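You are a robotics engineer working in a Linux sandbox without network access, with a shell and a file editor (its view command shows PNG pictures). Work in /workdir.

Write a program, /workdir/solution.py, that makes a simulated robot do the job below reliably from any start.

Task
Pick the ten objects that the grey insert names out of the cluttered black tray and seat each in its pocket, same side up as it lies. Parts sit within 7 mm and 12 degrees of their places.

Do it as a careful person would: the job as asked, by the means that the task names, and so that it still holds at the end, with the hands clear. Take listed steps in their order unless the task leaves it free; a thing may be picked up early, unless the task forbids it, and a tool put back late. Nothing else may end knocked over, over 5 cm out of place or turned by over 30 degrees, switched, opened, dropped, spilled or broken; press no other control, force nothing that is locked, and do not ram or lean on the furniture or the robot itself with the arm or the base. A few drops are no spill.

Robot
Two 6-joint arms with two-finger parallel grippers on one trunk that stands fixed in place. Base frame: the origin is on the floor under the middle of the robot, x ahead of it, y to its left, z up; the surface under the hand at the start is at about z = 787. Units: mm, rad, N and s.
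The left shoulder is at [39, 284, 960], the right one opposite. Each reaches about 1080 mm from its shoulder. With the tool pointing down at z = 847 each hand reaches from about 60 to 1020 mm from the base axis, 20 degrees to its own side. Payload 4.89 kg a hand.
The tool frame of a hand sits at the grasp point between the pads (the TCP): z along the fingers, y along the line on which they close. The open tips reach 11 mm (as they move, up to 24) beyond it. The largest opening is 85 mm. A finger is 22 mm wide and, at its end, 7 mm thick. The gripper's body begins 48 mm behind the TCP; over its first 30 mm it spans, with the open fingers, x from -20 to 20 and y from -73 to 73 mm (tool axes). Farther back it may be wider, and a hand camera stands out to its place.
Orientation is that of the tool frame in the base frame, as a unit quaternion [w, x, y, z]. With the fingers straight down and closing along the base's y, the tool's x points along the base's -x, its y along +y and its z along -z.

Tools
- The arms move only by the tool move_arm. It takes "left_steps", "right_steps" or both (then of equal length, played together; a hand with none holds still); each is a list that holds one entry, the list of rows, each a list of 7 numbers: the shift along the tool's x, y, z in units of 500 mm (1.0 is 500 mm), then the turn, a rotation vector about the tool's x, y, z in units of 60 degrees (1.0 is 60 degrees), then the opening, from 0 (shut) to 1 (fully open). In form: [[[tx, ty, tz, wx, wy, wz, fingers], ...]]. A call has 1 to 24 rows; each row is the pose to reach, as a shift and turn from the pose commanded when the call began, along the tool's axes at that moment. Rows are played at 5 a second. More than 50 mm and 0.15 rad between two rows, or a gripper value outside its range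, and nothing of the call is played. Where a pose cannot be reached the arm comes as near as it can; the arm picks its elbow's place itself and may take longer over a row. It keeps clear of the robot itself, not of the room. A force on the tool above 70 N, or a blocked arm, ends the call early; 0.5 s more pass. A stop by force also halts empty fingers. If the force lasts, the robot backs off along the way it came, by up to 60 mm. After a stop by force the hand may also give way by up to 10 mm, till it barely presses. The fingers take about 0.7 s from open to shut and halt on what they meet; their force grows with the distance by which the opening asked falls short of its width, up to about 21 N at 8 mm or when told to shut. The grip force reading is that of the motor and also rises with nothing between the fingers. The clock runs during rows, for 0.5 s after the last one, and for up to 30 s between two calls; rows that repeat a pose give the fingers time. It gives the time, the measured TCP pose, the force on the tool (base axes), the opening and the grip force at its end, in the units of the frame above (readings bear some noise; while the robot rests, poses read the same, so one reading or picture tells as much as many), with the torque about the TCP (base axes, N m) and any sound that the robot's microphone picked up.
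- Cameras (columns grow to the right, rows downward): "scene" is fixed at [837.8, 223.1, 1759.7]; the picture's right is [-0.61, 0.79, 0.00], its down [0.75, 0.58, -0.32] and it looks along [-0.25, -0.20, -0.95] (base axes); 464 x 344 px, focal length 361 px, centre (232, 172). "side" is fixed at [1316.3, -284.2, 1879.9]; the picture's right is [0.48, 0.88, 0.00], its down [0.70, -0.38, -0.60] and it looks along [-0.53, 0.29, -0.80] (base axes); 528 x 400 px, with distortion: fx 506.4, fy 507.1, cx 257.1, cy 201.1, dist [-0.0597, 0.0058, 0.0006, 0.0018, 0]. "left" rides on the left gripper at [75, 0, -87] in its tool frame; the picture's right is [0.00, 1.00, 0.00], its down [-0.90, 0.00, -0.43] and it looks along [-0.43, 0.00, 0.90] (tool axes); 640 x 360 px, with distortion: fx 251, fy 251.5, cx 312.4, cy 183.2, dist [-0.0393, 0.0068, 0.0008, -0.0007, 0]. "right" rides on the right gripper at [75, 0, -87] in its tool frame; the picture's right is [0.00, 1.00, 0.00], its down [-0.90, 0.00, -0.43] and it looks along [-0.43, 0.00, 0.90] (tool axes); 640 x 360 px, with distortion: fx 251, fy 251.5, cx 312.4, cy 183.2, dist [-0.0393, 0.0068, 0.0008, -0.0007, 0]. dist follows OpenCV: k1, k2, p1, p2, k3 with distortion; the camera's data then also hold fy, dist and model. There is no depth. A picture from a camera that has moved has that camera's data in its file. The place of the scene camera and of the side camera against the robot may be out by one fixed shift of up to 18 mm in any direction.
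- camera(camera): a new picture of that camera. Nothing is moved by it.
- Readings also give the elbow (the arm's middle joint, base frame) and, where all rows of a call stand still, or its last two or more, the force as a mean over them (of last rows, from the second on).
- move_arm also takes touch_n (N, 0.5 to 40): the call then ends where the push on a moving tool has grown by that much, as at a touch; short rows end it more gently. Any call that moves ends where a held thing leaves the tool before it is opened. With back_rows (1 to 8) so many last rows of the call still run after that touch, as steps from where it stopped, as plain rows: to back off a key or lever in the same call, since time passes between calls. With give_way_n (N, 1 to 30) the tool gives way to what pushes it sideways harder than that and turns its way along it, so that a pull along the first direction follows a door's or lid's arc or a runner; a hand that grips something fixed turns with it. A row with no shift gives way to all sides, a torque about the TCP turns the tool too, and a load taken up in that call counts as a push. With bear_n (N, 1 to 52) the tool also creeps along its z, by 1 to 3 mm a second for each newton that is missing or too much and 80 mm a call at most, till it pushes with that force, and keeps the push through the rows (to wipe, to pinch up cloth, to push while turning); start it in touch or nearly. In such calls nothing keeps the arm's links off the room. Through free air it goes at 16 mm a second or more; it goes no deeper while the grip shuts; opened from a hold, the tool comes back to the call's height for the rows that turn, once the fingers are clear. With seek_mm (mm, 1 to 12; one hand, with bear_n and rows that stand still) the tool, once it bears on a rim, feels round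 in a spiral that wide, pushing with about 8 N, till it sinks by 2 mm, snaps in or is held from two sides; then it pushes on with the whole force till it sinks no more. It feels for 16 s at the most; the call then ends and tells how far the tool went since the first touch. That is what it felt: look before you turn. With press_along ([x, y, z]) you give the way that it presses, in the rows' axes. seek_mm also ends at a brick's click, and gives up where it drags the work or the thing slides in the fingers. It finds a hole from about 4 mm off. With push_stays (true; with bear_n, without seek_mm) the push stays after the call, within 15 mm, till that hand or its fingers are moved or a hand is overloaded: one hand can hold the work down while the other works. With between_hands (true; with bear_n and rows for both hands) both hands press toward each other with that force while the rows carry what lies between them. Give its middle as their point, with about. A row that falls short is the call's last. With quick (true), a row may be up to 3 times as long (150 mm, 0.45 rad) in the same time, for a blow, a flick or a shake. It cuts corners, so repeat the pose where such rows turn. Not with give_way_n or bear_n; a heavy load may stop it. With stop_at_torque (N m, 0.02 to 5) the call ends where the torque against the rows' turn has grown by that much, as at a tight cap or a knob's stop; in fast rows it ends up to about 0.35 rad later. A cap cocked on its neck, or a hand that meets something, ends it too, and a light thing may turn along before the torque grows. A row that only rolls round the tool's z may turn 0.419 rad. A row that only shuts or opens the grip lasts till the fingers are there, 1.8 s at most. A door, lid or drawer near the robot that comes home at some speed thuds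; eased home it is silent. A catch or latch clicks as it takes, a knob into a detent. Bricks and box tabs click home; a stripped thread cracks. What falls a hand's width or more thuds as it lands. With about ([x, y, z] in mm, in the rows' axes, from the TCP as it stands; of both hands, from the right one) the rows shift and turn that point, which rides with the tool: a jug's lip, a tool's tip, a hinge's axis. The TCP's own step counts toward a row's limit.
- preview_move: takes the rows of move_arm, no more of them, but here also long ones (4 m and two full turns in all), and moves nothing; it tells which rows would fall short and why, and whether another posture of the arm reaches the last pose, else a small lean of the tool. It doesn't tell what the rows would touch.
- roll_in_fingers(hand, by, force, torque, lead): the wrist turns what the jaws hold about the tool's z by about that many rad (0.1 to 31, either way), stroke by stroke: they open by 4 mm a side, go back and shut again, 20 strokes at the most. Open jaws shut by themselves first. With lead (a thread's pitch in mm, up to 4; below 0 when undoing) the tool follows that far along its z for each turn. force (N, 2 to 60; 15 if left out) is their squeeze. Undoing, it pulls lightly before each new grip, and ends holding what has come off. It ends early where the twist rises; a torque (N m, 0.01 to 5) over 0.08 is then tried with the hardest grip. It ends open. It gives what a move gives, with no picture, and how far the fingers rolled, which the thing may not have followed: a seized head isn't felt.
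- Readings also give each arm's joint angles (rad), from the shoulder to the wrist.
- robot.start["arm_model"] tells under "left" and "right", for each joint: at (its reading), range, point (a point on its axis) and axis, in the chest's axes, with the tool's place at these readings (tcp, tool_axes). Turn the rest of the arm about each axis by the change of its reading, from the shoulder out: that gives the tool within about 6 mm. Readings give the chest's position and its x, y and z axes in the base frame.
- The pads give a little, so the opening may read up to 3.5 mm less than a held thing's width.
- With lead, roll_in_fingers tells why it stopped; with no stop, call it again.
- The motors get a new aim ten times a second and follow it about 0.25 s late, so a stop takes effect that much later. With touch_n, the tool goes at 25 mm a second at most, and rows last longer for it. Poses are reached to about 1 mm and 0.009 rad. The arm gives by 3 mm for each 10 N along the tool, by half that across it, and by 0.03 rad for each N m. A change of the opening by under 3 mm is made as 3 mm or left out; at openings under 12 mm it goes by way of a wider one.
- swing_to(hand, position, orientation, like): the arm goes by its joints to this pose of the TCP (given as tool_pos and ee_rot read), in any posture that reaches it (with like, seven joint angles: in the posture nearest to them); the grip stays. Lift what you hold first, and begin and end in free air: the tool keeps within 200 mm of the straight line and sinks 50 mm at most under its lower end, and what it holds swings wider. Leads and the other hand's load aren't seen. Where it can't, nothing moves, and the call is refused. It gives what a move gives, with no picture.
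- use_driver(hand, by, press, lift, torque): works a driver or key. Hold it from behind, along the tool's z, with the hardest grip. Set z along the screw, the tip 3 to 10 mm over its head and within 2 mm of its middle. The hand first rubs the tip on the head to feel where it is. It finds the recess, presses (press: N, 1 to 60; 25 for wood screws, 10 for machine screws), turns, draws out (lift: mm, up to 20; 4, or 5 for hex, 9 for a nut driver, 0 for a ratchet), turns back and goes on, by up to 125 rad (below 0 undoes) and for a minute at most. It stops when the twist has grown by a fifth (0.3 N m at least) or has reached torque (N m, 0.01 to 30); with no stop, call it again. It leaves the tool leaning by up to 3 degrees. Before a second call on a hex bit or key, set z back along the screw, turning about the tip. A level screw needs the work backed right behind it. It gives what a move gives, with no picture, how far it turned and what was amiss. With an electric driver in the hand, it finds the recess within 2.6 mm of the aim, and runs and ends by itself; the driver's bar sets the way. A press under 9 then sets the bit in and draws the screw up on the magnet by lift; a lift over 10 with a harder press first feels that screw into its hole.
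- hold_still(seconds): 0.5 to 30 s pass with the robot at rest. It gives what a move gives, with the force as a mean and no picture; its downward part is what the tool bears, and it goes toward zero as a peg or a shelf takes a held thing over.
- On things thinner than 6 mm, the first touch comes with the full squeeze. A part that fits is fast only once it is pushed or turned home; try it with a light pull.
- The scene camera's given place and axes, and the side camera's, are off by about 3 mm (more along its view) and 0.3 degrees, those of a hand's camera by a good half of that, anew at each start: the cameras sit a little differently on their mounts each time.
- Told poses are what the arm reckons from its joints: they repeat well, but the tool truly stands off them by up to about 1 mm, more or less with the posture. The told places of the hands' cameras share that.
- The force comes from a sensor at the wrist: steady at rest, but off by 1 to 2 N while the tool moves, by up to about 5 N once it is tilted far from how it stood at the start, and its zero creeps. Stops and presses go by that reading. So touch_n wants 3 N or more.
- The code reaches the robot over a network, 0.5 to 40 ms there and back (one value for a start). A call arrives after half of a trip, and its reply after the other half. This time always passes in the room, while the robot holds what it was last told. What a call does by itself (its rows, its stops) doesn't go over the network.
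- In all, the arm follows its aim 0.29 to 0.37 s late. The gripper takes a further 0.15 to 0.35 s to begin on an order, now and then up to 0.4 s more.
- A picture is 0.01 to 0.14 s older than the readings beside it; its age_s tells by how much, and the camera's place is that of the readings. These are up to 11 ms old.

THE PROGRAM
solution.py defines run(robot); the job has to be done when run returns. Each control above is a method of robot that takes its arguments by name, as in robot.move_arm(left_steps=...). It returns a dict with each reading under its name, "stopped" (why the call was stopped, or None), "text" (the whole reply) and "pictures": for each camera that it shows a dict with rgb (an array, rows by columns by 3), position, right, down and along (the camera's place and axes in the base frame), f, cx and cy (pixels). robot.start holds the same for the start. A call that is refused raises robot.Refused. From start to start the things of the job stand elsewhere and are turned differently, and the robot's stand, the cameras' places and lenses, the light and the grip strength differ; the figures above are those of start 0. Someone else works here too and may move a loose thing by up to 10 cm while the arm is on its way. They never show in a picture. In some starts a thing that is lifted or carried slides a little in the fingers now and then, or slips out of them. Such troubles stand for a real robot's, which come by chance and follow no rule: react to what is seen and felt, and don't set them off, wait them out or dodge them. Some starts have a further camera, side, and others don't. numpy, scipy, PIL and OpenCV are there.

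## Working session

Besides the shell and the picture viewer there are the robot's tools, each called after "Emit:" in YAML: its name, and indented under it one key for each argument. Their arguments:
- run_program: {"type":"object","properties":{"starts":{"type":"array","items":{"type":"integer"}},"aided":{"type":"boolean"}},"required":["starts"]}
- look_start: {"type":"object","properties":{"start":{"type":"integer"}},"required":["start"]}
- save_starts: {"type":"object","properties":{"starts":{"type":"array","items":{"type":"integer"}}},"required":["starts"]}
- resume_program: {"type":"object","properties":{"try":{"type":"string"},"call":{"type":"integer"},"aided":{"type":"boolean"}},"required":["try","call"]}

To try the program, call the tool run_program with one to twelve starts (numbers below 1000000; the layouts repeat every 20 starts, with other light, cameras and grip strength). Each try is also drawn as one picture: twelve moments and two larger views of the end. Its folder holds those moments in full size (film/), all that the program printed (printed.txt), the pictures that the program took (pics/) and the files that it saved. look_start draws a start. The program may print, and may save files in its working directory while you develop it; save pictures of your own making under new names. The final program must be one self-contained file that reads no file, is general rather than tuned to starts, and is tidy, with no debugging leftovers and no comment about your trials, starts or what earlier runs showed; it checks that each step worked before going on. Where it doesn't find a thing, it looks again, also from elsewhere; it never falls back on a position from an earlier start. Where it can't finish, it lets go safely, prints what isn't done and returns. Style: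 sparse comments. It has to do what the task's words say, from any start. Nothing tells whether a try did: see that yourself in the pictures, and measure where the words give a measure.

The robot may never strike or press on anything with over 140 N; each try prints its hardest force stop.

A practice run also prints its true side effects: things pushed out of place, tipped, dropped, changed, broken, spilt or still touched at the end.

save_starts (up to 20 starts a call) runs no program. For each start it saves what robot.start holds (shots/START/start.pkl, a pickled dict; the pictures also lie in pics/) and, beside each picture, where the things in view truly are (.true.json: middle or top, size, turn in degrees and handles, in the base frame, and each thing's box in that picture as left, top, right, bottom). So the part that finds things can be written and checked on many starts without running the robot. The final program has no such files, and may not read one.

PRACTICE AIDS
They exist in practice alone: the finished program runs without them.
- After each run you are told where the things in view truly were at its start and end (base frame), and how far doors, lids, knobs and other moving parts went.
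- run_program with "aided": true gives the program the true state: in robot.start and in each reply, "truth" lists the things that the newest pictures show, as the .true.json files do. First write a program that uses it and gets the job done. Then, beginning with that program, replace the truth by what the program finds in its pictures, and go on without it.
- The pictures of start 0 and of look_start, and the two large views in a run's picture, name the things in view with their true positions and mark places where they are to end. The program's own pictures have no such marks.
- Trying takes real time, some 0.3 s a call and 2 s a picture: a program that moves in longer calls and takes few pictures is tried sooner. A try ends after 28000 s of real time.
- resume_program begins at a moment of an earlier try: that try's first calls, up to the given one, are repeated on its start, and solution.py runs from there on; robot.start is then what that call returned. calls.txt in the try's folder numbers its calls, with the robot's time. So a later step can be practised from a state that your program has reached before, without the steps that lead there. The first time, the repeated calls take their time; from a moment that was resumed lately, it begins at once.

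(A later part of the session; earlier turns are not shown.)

View /workdir/view/a.png

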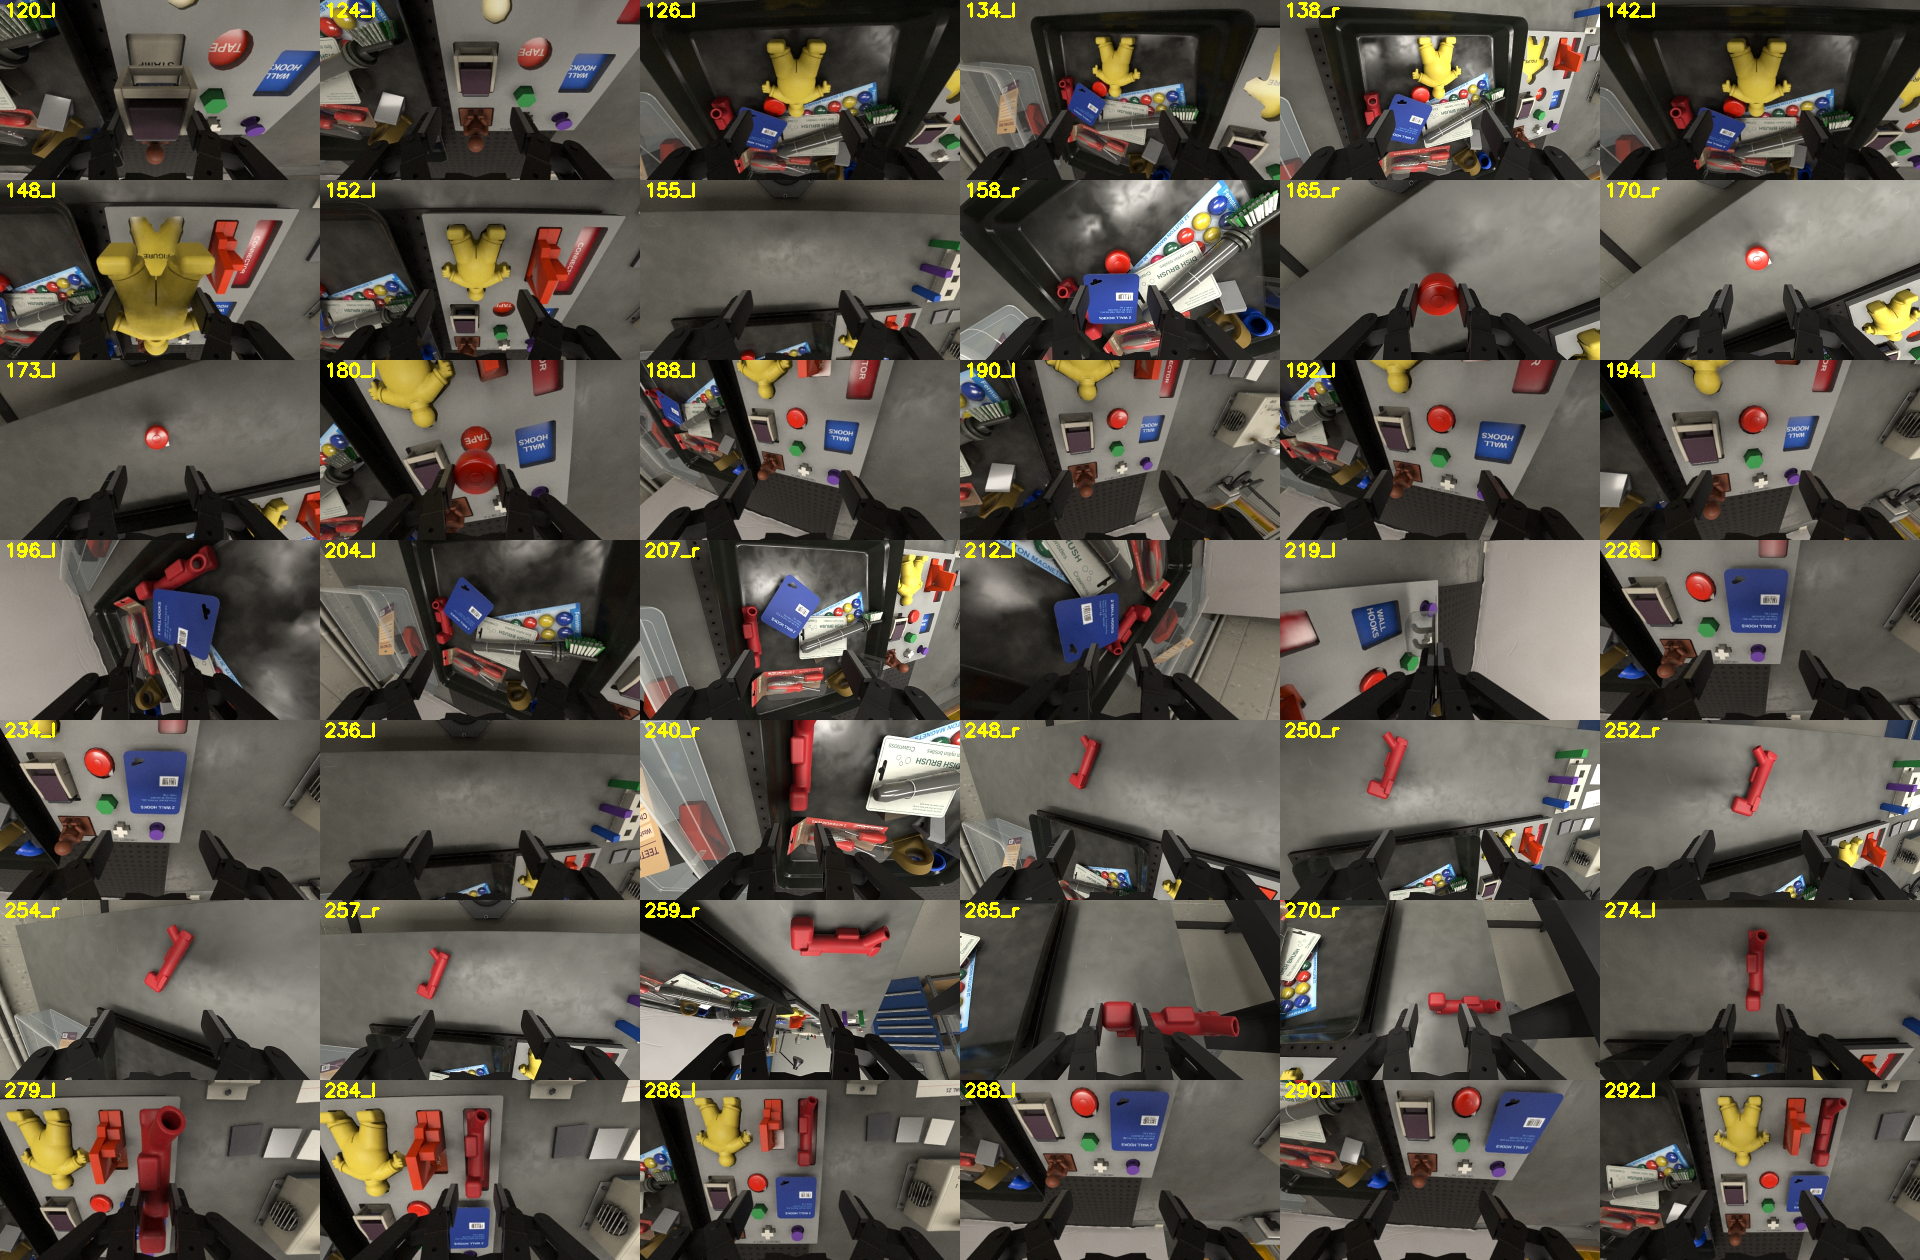

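```bash
cd /workdir && sed -n 1,175p src/d_arm.py; sed -n 275,520p src/f_job.py
```

```text
# ---------------------------------------------------------------- the arms

class Setback(Exception):
    """A step did not work."""


class Stuck(Setback):
    """Trying again is of no use until something else has changed."""


class Link:
    """The line to the robot, with its latest readings."""

    def __init__(self, robot):
        self.robot, self.readings, self.moves = robot, robot.start, 0

    def move(self, **arguments):
        self.moves += 1
        try:
            self.readings = self.robot.move_arm(**arguments)
        except self.robot.Refused as refusal:
            raise Setback(f"a move was refused: {refusal}") from refusal
        return self.readings["stopped"]

    def picture(self, camera):
        return self.robot.camera(camera=camera)["pictures"][camera]


class Arm:
    TRAVEL_Z, HIGH_Z = 935.0, 1080.0

    def __init__(self, link, side):
        self.link, self.side = link, side
        self.sign = 1 if side == "left" else -1
        self.shoulder = np.array([60, 420 * self.sign, 960.0])
        self.rest = pose((400, 540 * self.sign, 1120), DOWN)
        self.mount = CAMERA_MOUNT
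        self.opening = WIDEST

    @property
    def tool(self):
        w, x, y, z = self.link.readings[self.side + "_ee_rot"]
        return pose(self.link.readings[self.side + "_tool_pos"], Rotation.from_quat([x, y, z, w]).as_matrix())

    @property
    def width(self):
        return float(self.link.readings[self.side + "_gripper_width"])

    @property
    def is_holding(self):
        return self.width > 0.4 and self.link.readings[self.side + "_grip_force"] > 1

    @property
    def parked(self):
        return np.linalg.norm(self.tool[:3, 3] - self.rest[:3, 3]) < 30

    def wrist(self, tools):
        """The wrist's place from the shoulder, and the bearing of the arm's plane."""
        wrist = tools[..., :3, 3] - 242 * tools[..., :3, 2] - self.shoulder
        aside = np.arcsin(134 / np.maximum(np.hypot(wrist[..., 0], wrist[..., 1]), 134))
        return wrist, np.arctan2(wrist[..., 1], wrist[..., 0]) + self.sign * aside

    def strain(self, tools):
        """How awkward each tool pose is for this arm; infinite where it is out of reach."""
        wrist, bearing = self.wrist(tools)
        outward = np.stack([np.cos(bearing), np.sin(bearing), 0 * bearing], -1)
        link = unit(np.cross(tools[..., :3, 2], np.cross(Z, outward)))
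        forearm_end = wrist - 100 * link
        radial, height = (forearm_end * outward).sum(-1), forearm_end[..., 2]
        stretch = np.hypot(radial, height)
        roll = np.arccos(np.clip(-(link * tools[..., :3, 0]).sum(-1), -1, 1))
        from_trunk = np.hypot(wrist[..., 0] + 20, np.maximum(np.abs(wrist[..., 1] + self.shoulder[1]) - 284, 0))
        possible = (stretch < 803) & (radial > 200) & (height > -40) & (roll < 2.7) & (from_trunk > 240)
        return np.where(possible, 0.8 * ramp(stretch, 770, 803) + 0.12 * roll ** 2, np.inf)

    def lean_and_heading(self, tool):
        lean = swing(-Z, tool[:3, 2])
        level = lean.T @ tool[:3, :3] @ DOWN
        bearing = self.wrist(tool)[1]
        return rotvec(lean), bearing + (np.arctan2(level[1, 0], level[0, 0]) - bearing + np.pi) % (2 * np.pi) - np.pi

    def between(self, start, end, step, least=1):
        """Poses from start to end that never wind the wrist past its stop."""
        (lean, heading), (end_lean, end_heading) = self.lean_and_heading(start), self.lean_and_heading(end)
        shift, tilt, twist = end[:3, 3] - start[:3, 3], end_lean - lean, end_heading - heading
        count = np.ceil(max(np.linalg.norm(shift) / step, (np.linalg.norm(tilt) + abs(twist)) / 0.12, least))
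        return [pose(start[:3, 3] + share * shift,
                     spin(lean + share * tilt) @ spin((heading + share * twist) * Z) @ DOWN)
                for share in np.arange(1, count + 1) / count]

    def play(self, poses, **options):
        origin = inverse(self.tool)
        rows = [np.r_[step[:3, 3] / 500, rotvec(step) / np.radians(60), self.opening / WIDEST].tolist()
                for step in (origin @ target for target in poses)]
        return self.link.move(**{self.side + "_steps": [rows]}, **options)

    def move(self, *waypoints, step=45, pause=0, **options):
        """Go through the waypoints. Returns False if a touch ended the move."""
        poses = [self.tool]
        for waypoint in waypoints:
            poses += self.between(poses[-1], waypoint, step)
        poses = poses[1:] + poses[-1:] * pause
        for first in range(0, len(poses), 24):
            stopped = self.play(poses[first:first + 24], **options)
            if stopped and "touch_n" in options:
                return False
            if stopped:
                raise Setback(stopped)
        if np.linalg.norm(self.tool[:3, 3] - poses[-1][:3, 3]) > (8 if "touch_n" in options else 35):
            raise Setback(f"the {self.side} hand did not get there")
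        return True

    def feel(self, *waypoints, force=4.0):
        return self.move(*waypoints, step=5, touch_n=force)

    def set_opening(self, opening):
        self.opening = float(np.clip(opening, 0, WIDEST))
        self.play([self.tool] * 3)

    def raised(self, tool, z):
        return shifted(tool, max(z - tool[2, 3], 0) * Z)

    def let_go(self, play=10):
        self.set_opening(self.width + play)
        clear = self.tool @ pose(-65 * Z)
        self.move(clear, self.raised(shifted(clear, 15 * Z), self.TRAVEL_Z), step=22, pause=2)

    def travel(self, target, opening=None):
        """Go over everything on the table to a pose in free air, and come to rest."""
        if self.tool[2, 3] < self.TRAVEL_Z - 15:
            self.move(self.raised(self.tool, self.TRAVEL_Z), step=25)
        self.opening = self.opening if opening is None else min(opening, WIDEST)
        above = self.raised(target, self.HIGH_Z)
        if self.parked and target[2, 3] < self.HIGH_Z:
            self.move(shifted(above, 70 * unit(self.shoulder - above[:3, 3])), target, pause=2)
        else:
            self.move(target, pause=2)

    def park(self):
        if not self.parked:
            clear = self.raised(self.tool, self.TRAVEL_Z)
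            inward = unit((self.shoulder - clear[:3, 3]) * (1, 1, 0))
            self.move(clear, self.raised(shifted(clear, 40 * inward), self.HIGH_Z), self.rest)

    def picture(self):
        picture = self.link.picture(self.side)
        tool = pose(self.tool[:3, 3], View.told_pose(picture)[:3, :3] @ CAMERA_MOUNT[:3, :3].T)
        view = View(picture, tool @ self.mount)
        view.block([apply(tool, solid) for solid in finger_solids(round(min(self.width, WIDEST)))], 4)
        return view

    def tool_in(self, view):
        return view.camera @ inverse(self.mount)

    def calibrate(self):
        """Find how the camera sits on the hand from the outline of the open fingers."""
        view = self.picture()
        view.blocked[:] = 0
        fit = align(FINGERS, [view], self.tool_in(view) @ FINGER_PLANE, view.camera, (3, 3, 3, 0.15, 0.15, 0.15), 14)
        if fit.support > 0.55:
            self.mount = FINGER_PLANE @ inverse(fit.frame) @ view.camera
        return fit.support > 0.55

    def viewpoint(self, target, distance, slant=0.0):
        """The cost and tool pose of a look at a point, slanted sideways by so many degrees."""
        ray = turn(Y, -13) @ Z
        across = np.cross(target - self.shoulder, Z)
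        options = []
        for tilt in (-8, 0, 10, 20, 30, 40):
            rotation = turn(across, tilt) @ turn(X, slant) @ DOWN
            tool = pose(target - rotation @ (distance * ray + CAMERA_MOUNT[:3, 3]), rotation)
            tool = self.raised(tool, self.TRAVEL_Z + abs(slant))
            options.append((float(self.strain(tool)) + 0.04 * tilt, tool))
        scene = self.scene
        return align(INSERT, views, scene.insert, scene.insert, STANDING, 8, [*scene.others(None), *in_the_way])

    def refit_insert(self, views, in_the_way=()):
        """Bring the insert's pose up to date. Returns how it has moved."""
        scene, fit = self.scene, self.fit_insert(views, in_the_way)
        if fit.support < SEEN:
            rough = find_insert([*views, View(self.link.picture("scene"))]).frame
            fit = max(fit, align(INSERT, views, rough, rough, STANDING, 24, in_the_way), key=lambda one: one.support)
            if fit.support < GLIMPSED:
                raise Setback("the insert is out of sight")
        change = fit.frame @ inverse(scene.insert)
        scene.parts = {name: change @ frame if scene.on_insert(frame) else frame for name, frame in scene.parts.items()}
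        scene.insert = fit.frame
        return change

    def table_spot(self):
        return np.array([np.clip(self.front() - 110, 340, 480), 0, TABLE_Z])

    def bare_spot(self, radius=85):
        """A place on the table where nothing lies, or None."""
        near = self.table_spot()
        view = self.look(near, 330)
        _, saturation, value = view.hsv
        disc = np.insert(np.vstack([polygon(r, 60) for r in np.arange(0, radius, 6)]), 2, 0, axis=1)
        for offset in sorted(plane_grid(np.arange(-40, 41, 20), np.arange(-200, 201, 25), 0).reshape(-1, 3),
                             key=np.linalg.norm):
            pixels = view.project(near + offset + disc)
            shades = sample(value, pixels)
            if (sample(saturation, pixels).max() < 0.25 and 0.45 * np.median(shades) < shades.min()
                    and shades.max() < 1.8 * np.median(shades)):
                return near + offset
        return None

    def review(self):
        """Look the insert over and see where each part on it lies."""
        scene = self.scene
        targets = apply(scene.insert, [(-90, 90, 0), (90, 50, 0), (90, -60, 0), (-90, -40, 0)])
        views = [self.look(target, 290) for target in targets]
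        self.refit_insert(views)
        for name in ORDER:
            if scene.is_seated(name) and self.check(name, views, scene.parts[name]) and not scene.is_seated(name):
                self.examine(name, middle(name, scene.parts[name]), [scene.parts[name]])


# ---------------------------------------------------------------- the job

class Job:
    MOST_MOVES = 700

    def __init__(self, robot):
        self.link = Link(robot)
        self.arms = [Arm(self.link, "left"), Arm(self.link, "right")]
        self.eyes = Observer(self.link, self.arms)
        self.scene = self.eyes.scene
        self.failed_holds = {name: [] for name in ORDER}

    def plan(self, name):
        """A plan that takes the part to its pocket, or first to the table if that is much easier."""
        scene, frame = self.scene, self.scene.parts[name]
        skin = apply(scene.place(name), SHAPES[name].skin)
        if scene.from_parts(np.vstack([skin + height * Z for height in (0, 15, 30)]), name) < 0:
            raise Stuck("another part lies over its pocket")
        planner = planner_for(name, frame)(scene, name, self.arms, self.failed_holds[name])
        plan = planner.direct(frame)
        limit = plan.cost if plan else 30
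        if limit > 3.5 and planner.by_way_of(self.eyes.table_spot(), frame, limit):
            spot = self.eyes.bare_spot()
            plan = (spot is not None and planner.by_way_of(spot, frame, limit)) or plan
        if plan is None:
            raise Stuck("there is no room to take it")
        return plan

    def approach(self, name, plan):
        """Bring the hand over the part, and make sure that it is still there."""
        arm, frame = self.eyes.use(plan.arm), self.scene.parts[name]
        over = arm.raised(shifted(frame @ plan.hold, 70 * Z), arm.TRAVEL_Z)
        arm.travel(over, plan.opening)
        fit = self.eyes.fit(name, [arm.picture()], frame, STANDING)
        if fit.support > GLIMPSED and max(misfit(name, fit.frame, frame)) < 5:
            self.scene.parts[name] = fit.frame
            return
        self.eyes.lose_sight_of(name, middle(name, frame))
        if self.eyes.examine(name, self.eyes.last_seen[name], [frame, fit.frame]):
            distance, degrees = misfit(name, self.scene.parts[name], frame)
            if max(distance, degrees) < 2.5:
                self.scene.parts[name] = frame
                self.eyes.use(arm).travel(over, plan.opening)
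                return
            if distance > 12 and self.scene.in_tray(frame[:3, 3]):
                self.eyes.survey()
        raise Setback("it is not where it seemed to be")

    def grasp(self, name, plan):
        """Close the fingers on the part. Returns its pose in the tool frame."""
        arm, frame = plan.arm, self.scene.parts[name]
        tool = frame @ plan.hold
        self.eyes.lose_sight_of(name, middle(name, frame))
        arm.feel(arm.raised(tool, arm.tool[2, 3] - 10), tool, force=5)
        if arm.tool[2, 3] - tool[2, 3] < 0.5 * plan.grip.depth + 1:
            # The pack's blister stands only a light grip.
            arm.set_opening(plan.grip.width - 3.5 if name == PACK else 0)
            if abs(arm.width - plan.grip.width) < 2.5 + 0.1 * plan.grip.width:
                held = inverse(arm.tool) @ frame
                held[1, 3] = inverse(plan.hold)[1, 3]
                return pose(held[:3, 3], plan.hold[:3, :3].T)
            arm.set_opening(plan.opening)
        self.failed_holds[name].append(plan.hold)
        raise Setback("the fingers did not get round it")

    def hover(self, name, arm, held, goal):
        """Carry the part over its goal. Returns the view from there, and the goal as that shows it."""
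        scene = self.scene
        arm.move(*Planner(scene, name).carry(arm, held, goal @ inverse(held)), pause=2)
        if not arm.is_holding:
            raise Setback("it slipped out of the fingers")
        view = arm.picture()
        if not scene.on_insert(goal):
            return view, goal
        if self.eyes.fit_insert([view], [(SHAPES[name], arm.tool @ held)]).support < SEEN:
            arm.move(shifted(arm.tool, 60 * Z), pause=2)
            view = arm.picture()
        with suppress(Setback):
            goal = self.eyes.refit_insert([view], [(SHAPES[name], arm.tool @ held)]) @ goal
        return view, goal

    def lower(self, name, arm, held, goal):
        """Lower the held part until it rests at the goal, feeling round for a pocket's opening."""
        pivot = pose(middle(name, held))
        tools = (goal @ inverse(held) @ pivot @ pose(rotation=turn(Y, lean)) @ inverse(pivot)
                 for lean in (0, 4, -4, 8, -8))
        tool = next((tool for tool in tools if arm.strain(shifted(tool, 20 * Z)) < np.inf), None)
        short = Planner(self.scene, name).release(goal, inverse(held), arm.width)[0]
        if tool is None or short > 15:
            raise Setback("it has turned too far in the fingers")
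        rim = self.scene.ground(middle(name, goal)) - lowest(name, goal)
        lined_up = shifted(tool, max(arm.tool[2, 3] - tool[2, 3] - 15, rim + 10) * Z)
        across = unit(tool[:3, 1] * (1, 1, 0))
        for x, y in ((0, 0), (2.2, 0), (-2.2, 0), (0, 2.2), (0, -2.2), (4.4, 0), (-4.4, 0)):
            nudge = x * np.cross(across, Z) + y * across
            arm.feel(shifted(lined_up, nudge), shifted(tool, nudge + (short - 1.5) * Z))
            left = arm.tool[2, 3] - tool[2, 3]
            if left < max(rim - 8, short + 1.5, 5):
                return True
            lined_up = shifted(tool, (max(left, rim) + 4) * Z)
            arm.move(arm.raised(arm.tool, lined_up[2, 3]))
            if not arm.is_holding:
                break
        return False

    def deliver(self, name, plan, held):
        arm, goal = plan.arm, plan.goal
        for _ in range(3):
            aimed, (view, goal) = goal, self.hover(name, arm, held, goal)
            held = self.eyes.in_hand(name, arm, view, held)
            if misfit(name, goal, aimed)[0] < 8 and self.lower(name, arm, held, goal):
                return self.release(name, arm, held), goal
        raise Setback("it does not go in")

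    def release(self, name, arm, held):
        """Let go and draw back. Returns the view from there."""
        tool, grip = arm.tool, arm.opening
        for play in (10, 5, 16):
            arm.let_go(play)
            view = arm.picture()
            if not self.eyes.hangs_on(name, arm, view, held):
                return view
            arm.set_opening(grip)
            arm.feel(arm.raised(tool, arm.tool[2, 3] - 10), tool)
        raise Setback("it does not come off the fingers")

    def put_back(self, name, arm, held, tool):
        """Return whatever the hand still holds to where it was taken."""
        arm.set_opening(arm.opening)
        if arm.is_holding:
            with suppress(Setback):
                arm.move(*Planner(self.scene, name).carry(arm, held, tool))
            with suppress(Setback):
                arm.feel(shifted(arm.tool, (tool[2, 3] - arm.tool[2, 3] - 4) * Z))
            arm.let_go()
        self.eyes.lose_sight_of(name, arm.tool[:3, 3])

    def transfer(self, name):
        plan = self.plan(name)
        self.approach(name, plan)
        arm, frame = plan.arm, self.scene.parts[name]
        held = self.grasp(name, plan)
        freed = shifted(arm.tool, plan.sidestep + 2 * Z)
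        try:
            if plan.sidestep.any():
                arm.move(shifted(arm.tool, 2 * Z), freed, step=6)
            arm.move(shifted(freed, self.scene.lift(name, frame)), step=18)
            view, goal = self.deliver(name, plan, held)
        except Setback:
            self.put_back(name, arm, held, freed)
            raise
        self.failed_holds[name].clear()
        self.eyes.check(name, [view], goal)

    def pinch(self, plan):
        arm, frame = plan.arm, self.scene.parts[PACK]
        tool = frame @ plan.hold
        self.eyes.lose_sight_of(PACK, frame[:3, 3])
        self.failed_holds[PACK].append(plan.hold)
        arm.feel(tool @ PackPlanner.BACK, tool, force=5)
        if np.linalg.norm(arm.tool[:3, 3] - tool[:3, 3]) > 0.36 * plan.grip.depth:
            arm.move(arm.tool @ PackPlanner.BACK, step=10)
            raise Setback("the fingers did not get round the card")
        arm.set_opening(0)

    def deliver_pack(self, plan, held):
        arm, landing = plan.arm, PackPlanner.landing(plan.grip, PackPlanner.DIP)
        dipped = self.hover(PACK, arm, held, plan.goal @ landing)[1]
        tool = dipped @ inverse(held)
        arm.feel(arm.raised(tool, arm.tool[2, 3] - 10), shifted(tool, 2 * Z), force=3)
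        if arm.tool[2, 3] - tool[2, 3] > 25:
            raise Setback("something is in its way")
        return dipped @ inverse(landing) @ PackPlanner.landing(plan.grip) @ pose(1.5 * plan.grip.axis)

    def transfer_pack(self):
        plan = self.plan(PACK)
        self.approach(PACK, plan)
        self.pinch(plan)
        arm, roll = plan.arm, 0 if plan.hold[2, 1] > 0 else 180
        held, drawn = inverse(PackPlanner.swung(plan.grip, roll)), shifted(arm.tool, 10 * Z + plan.sidestep)
        try:
            arm.move(drawn, step=6)
            arm.move(shifted(drawn, self.scene.lift(PACK, drawn @ held)), step=18)
            if not arm.is_holding or arm.width > 4:
                raise Setback("the card is not in the fingers")
            self.failed_holds[PACK].clear()
            landed = self.deliver_pack(plan, held)
        except Setback:
            self.put_back(PACK, arm, held, drawn)
            raise
        self.eyes.lose_sight_of(PACK, landed[:3, 3])
        arm.set_opening(plan.opening)
        arm.feel(landed @ PackPlanner.round_edge(plan.grip, roll))
        arm.move(arm.tool @ PackPlanner.BACK, step=10)
        self.eyes.check(PACK, [self.eyes.look(middle(PACK, landed), 230, arms=[arm])], landed)

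    def nudge_pack(self, arm, start, end):
        self.eyes.use(arm).travel(arm.raised(start, arm.TRAVEL_Z), 0)
        if arm.feel(start):
            arm.move(end, step=2, pause=1, touch_n=3.5)
            arm.move(shifted(arm.tool, 4 * unit(start[:3, 3] - end[:3, 3])), step=2)
```

```bash
cd /workdir && cmp solution.py runs/031_start4025/solution.py && echo "same file as run" ; grep -nE "open\(|pickle|imwrite|imread|np\.(load|save)|truth|os\.|sys\.|TODO|debug|sleep" solution.py; echo "--- words"; grep -niE "\b(trial|trials|earlier run|start [0-9]|runs? [0-9])" solution.py; echo "--- comments"; grep -nE "^\s*#|  # " solution.py; echo "--- prints"; grep -n "print(" solution.py; echo "--- loops"; grep -n "while " solution.py; sed -n 1,30p solution.py; python -m pyflakes solution.py 2>&1 | head
python - <<'E'
import ast,re
s=open('/workdir/solution.py').read(); t=ast.parse(s)
names=[n.name for n in ast.walk(t) if isinstance(n,(ast.FunctionDef,ast.ClassDef))]
names+=[x.id for n in t.body if isinstance(n,ast.Assign) for tt in n.targets for x in ast.walk(tt) if isinstance(x,ast.Name)]
print('unused:',[n for n in set(names) if len(re.findall(r'\b'+n+r'\b',s))<2])
E
```

```text
same file as run
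--- words
--- comments
20:# ---------------------------------------------------------------- geometry
116:# Convex solids, each given by its corner points.
153:# Points along edges: direction, the normals of the two faces, the length stood for, the colour.
309:# ---------------------------------------------------------------- the kit
314:# The parts as they sit in their pockets. What is "clear" takes up room but is not looked for.
349:# Turns about z, in degrees, that leave a part as it was.
356:# Where the pads close, along which axis, on what width, how far the tips pass that point, and how poor a grip it is.
374:    # For the pack, the axis points in from the edge of its card.
388:# Each pocket's middle on the insert, its outline and the colour of its floor.
415:# ---------------------------------------------------------------- the gripper, in its tool frame
420:# The open fingers' outline as their own camera sees it, drawn on a plane through them.
466:# ---------------------------------------------------------------- seeing
468:# Hue, its spread, and the least saturation.
630:# How far a pose may stray from its guess: mm along and degrees about the axes of a pivot.
669:    # A colour that hardly shows gets the benefit of the doubt.
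680:    # The shaded sides of a white thing may be as dark as the tray.
691:# Dark marks, drawn at 4 pixels a mm, and their planes on the parts: the tape's button and the stamp's die.
748:    # Of a white thing only the lit top stands out.
823:# ---------------------------------------------------------------- the arms
999:# ---------------------------------------------------------------- the scene, and how to move a part in it
1353:        # Stood on its cap, the stamp would be pressed.
1467:# ---------------------------------------------------------------- finding things
1469:# Far pockets first; in the tray, each part frees the ones after it.
1594:            # Its empty pocket is a red disc too.
1784:# ---------------------------------------------------------------- the job
1839:            # The pack's blister stands only a light grip.
--- prints
1488:def by_its_print(views, frame):
1603:        frame = by_its_print(views, fit.frame) if name == PACK else fit.frame
1658:            best = best._replace(frame=by_its_print(views, best.frame))
2006:                print(f"{name}: {setback}")
2029:        print(f"Stopped: {setback}")
2034:    print("Not seated: " + ", ".join(missing) if missing else "All ten parts are seated.")
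--- loops
257:        """The directions, in its own axes, that can point up while it lies still; the steadiest first."""
1616:        """Discount a fit to something that lay there already while the part itself was seen elsewhere."""
"""Kitting: take the ten named parts out of the tray and seat each in its pocket of the insert.

Lengths are in mm. A pose is a 4 x 4 matrix in the base frame unless it is said otherwise.
"""
from collections import namedtuple
from contextlib import suppress
from functools import cached_property, lru_cache
from itertools import product

import cv2
import numpy as np
from scipy import ndimage
from scipy.spatial import ConvexHull
from scipy.spatial.transform import Rotation

X, Y, Z = np.eye(3)
DOWN = np.diag([-1.0, 1.0, -1.0])


# ---------------------------------------------------------------- geometry

def unit(v):
    v = np.asarray(v, float)
    return v / (np.linalg.norm(v, axis=-1, keepdims=True) + 1e-12)


def spin(vector):
    return Rotation.from_rotvec(vector).as_matrix()


python3.13: No module named pyflakes
unused: []
```

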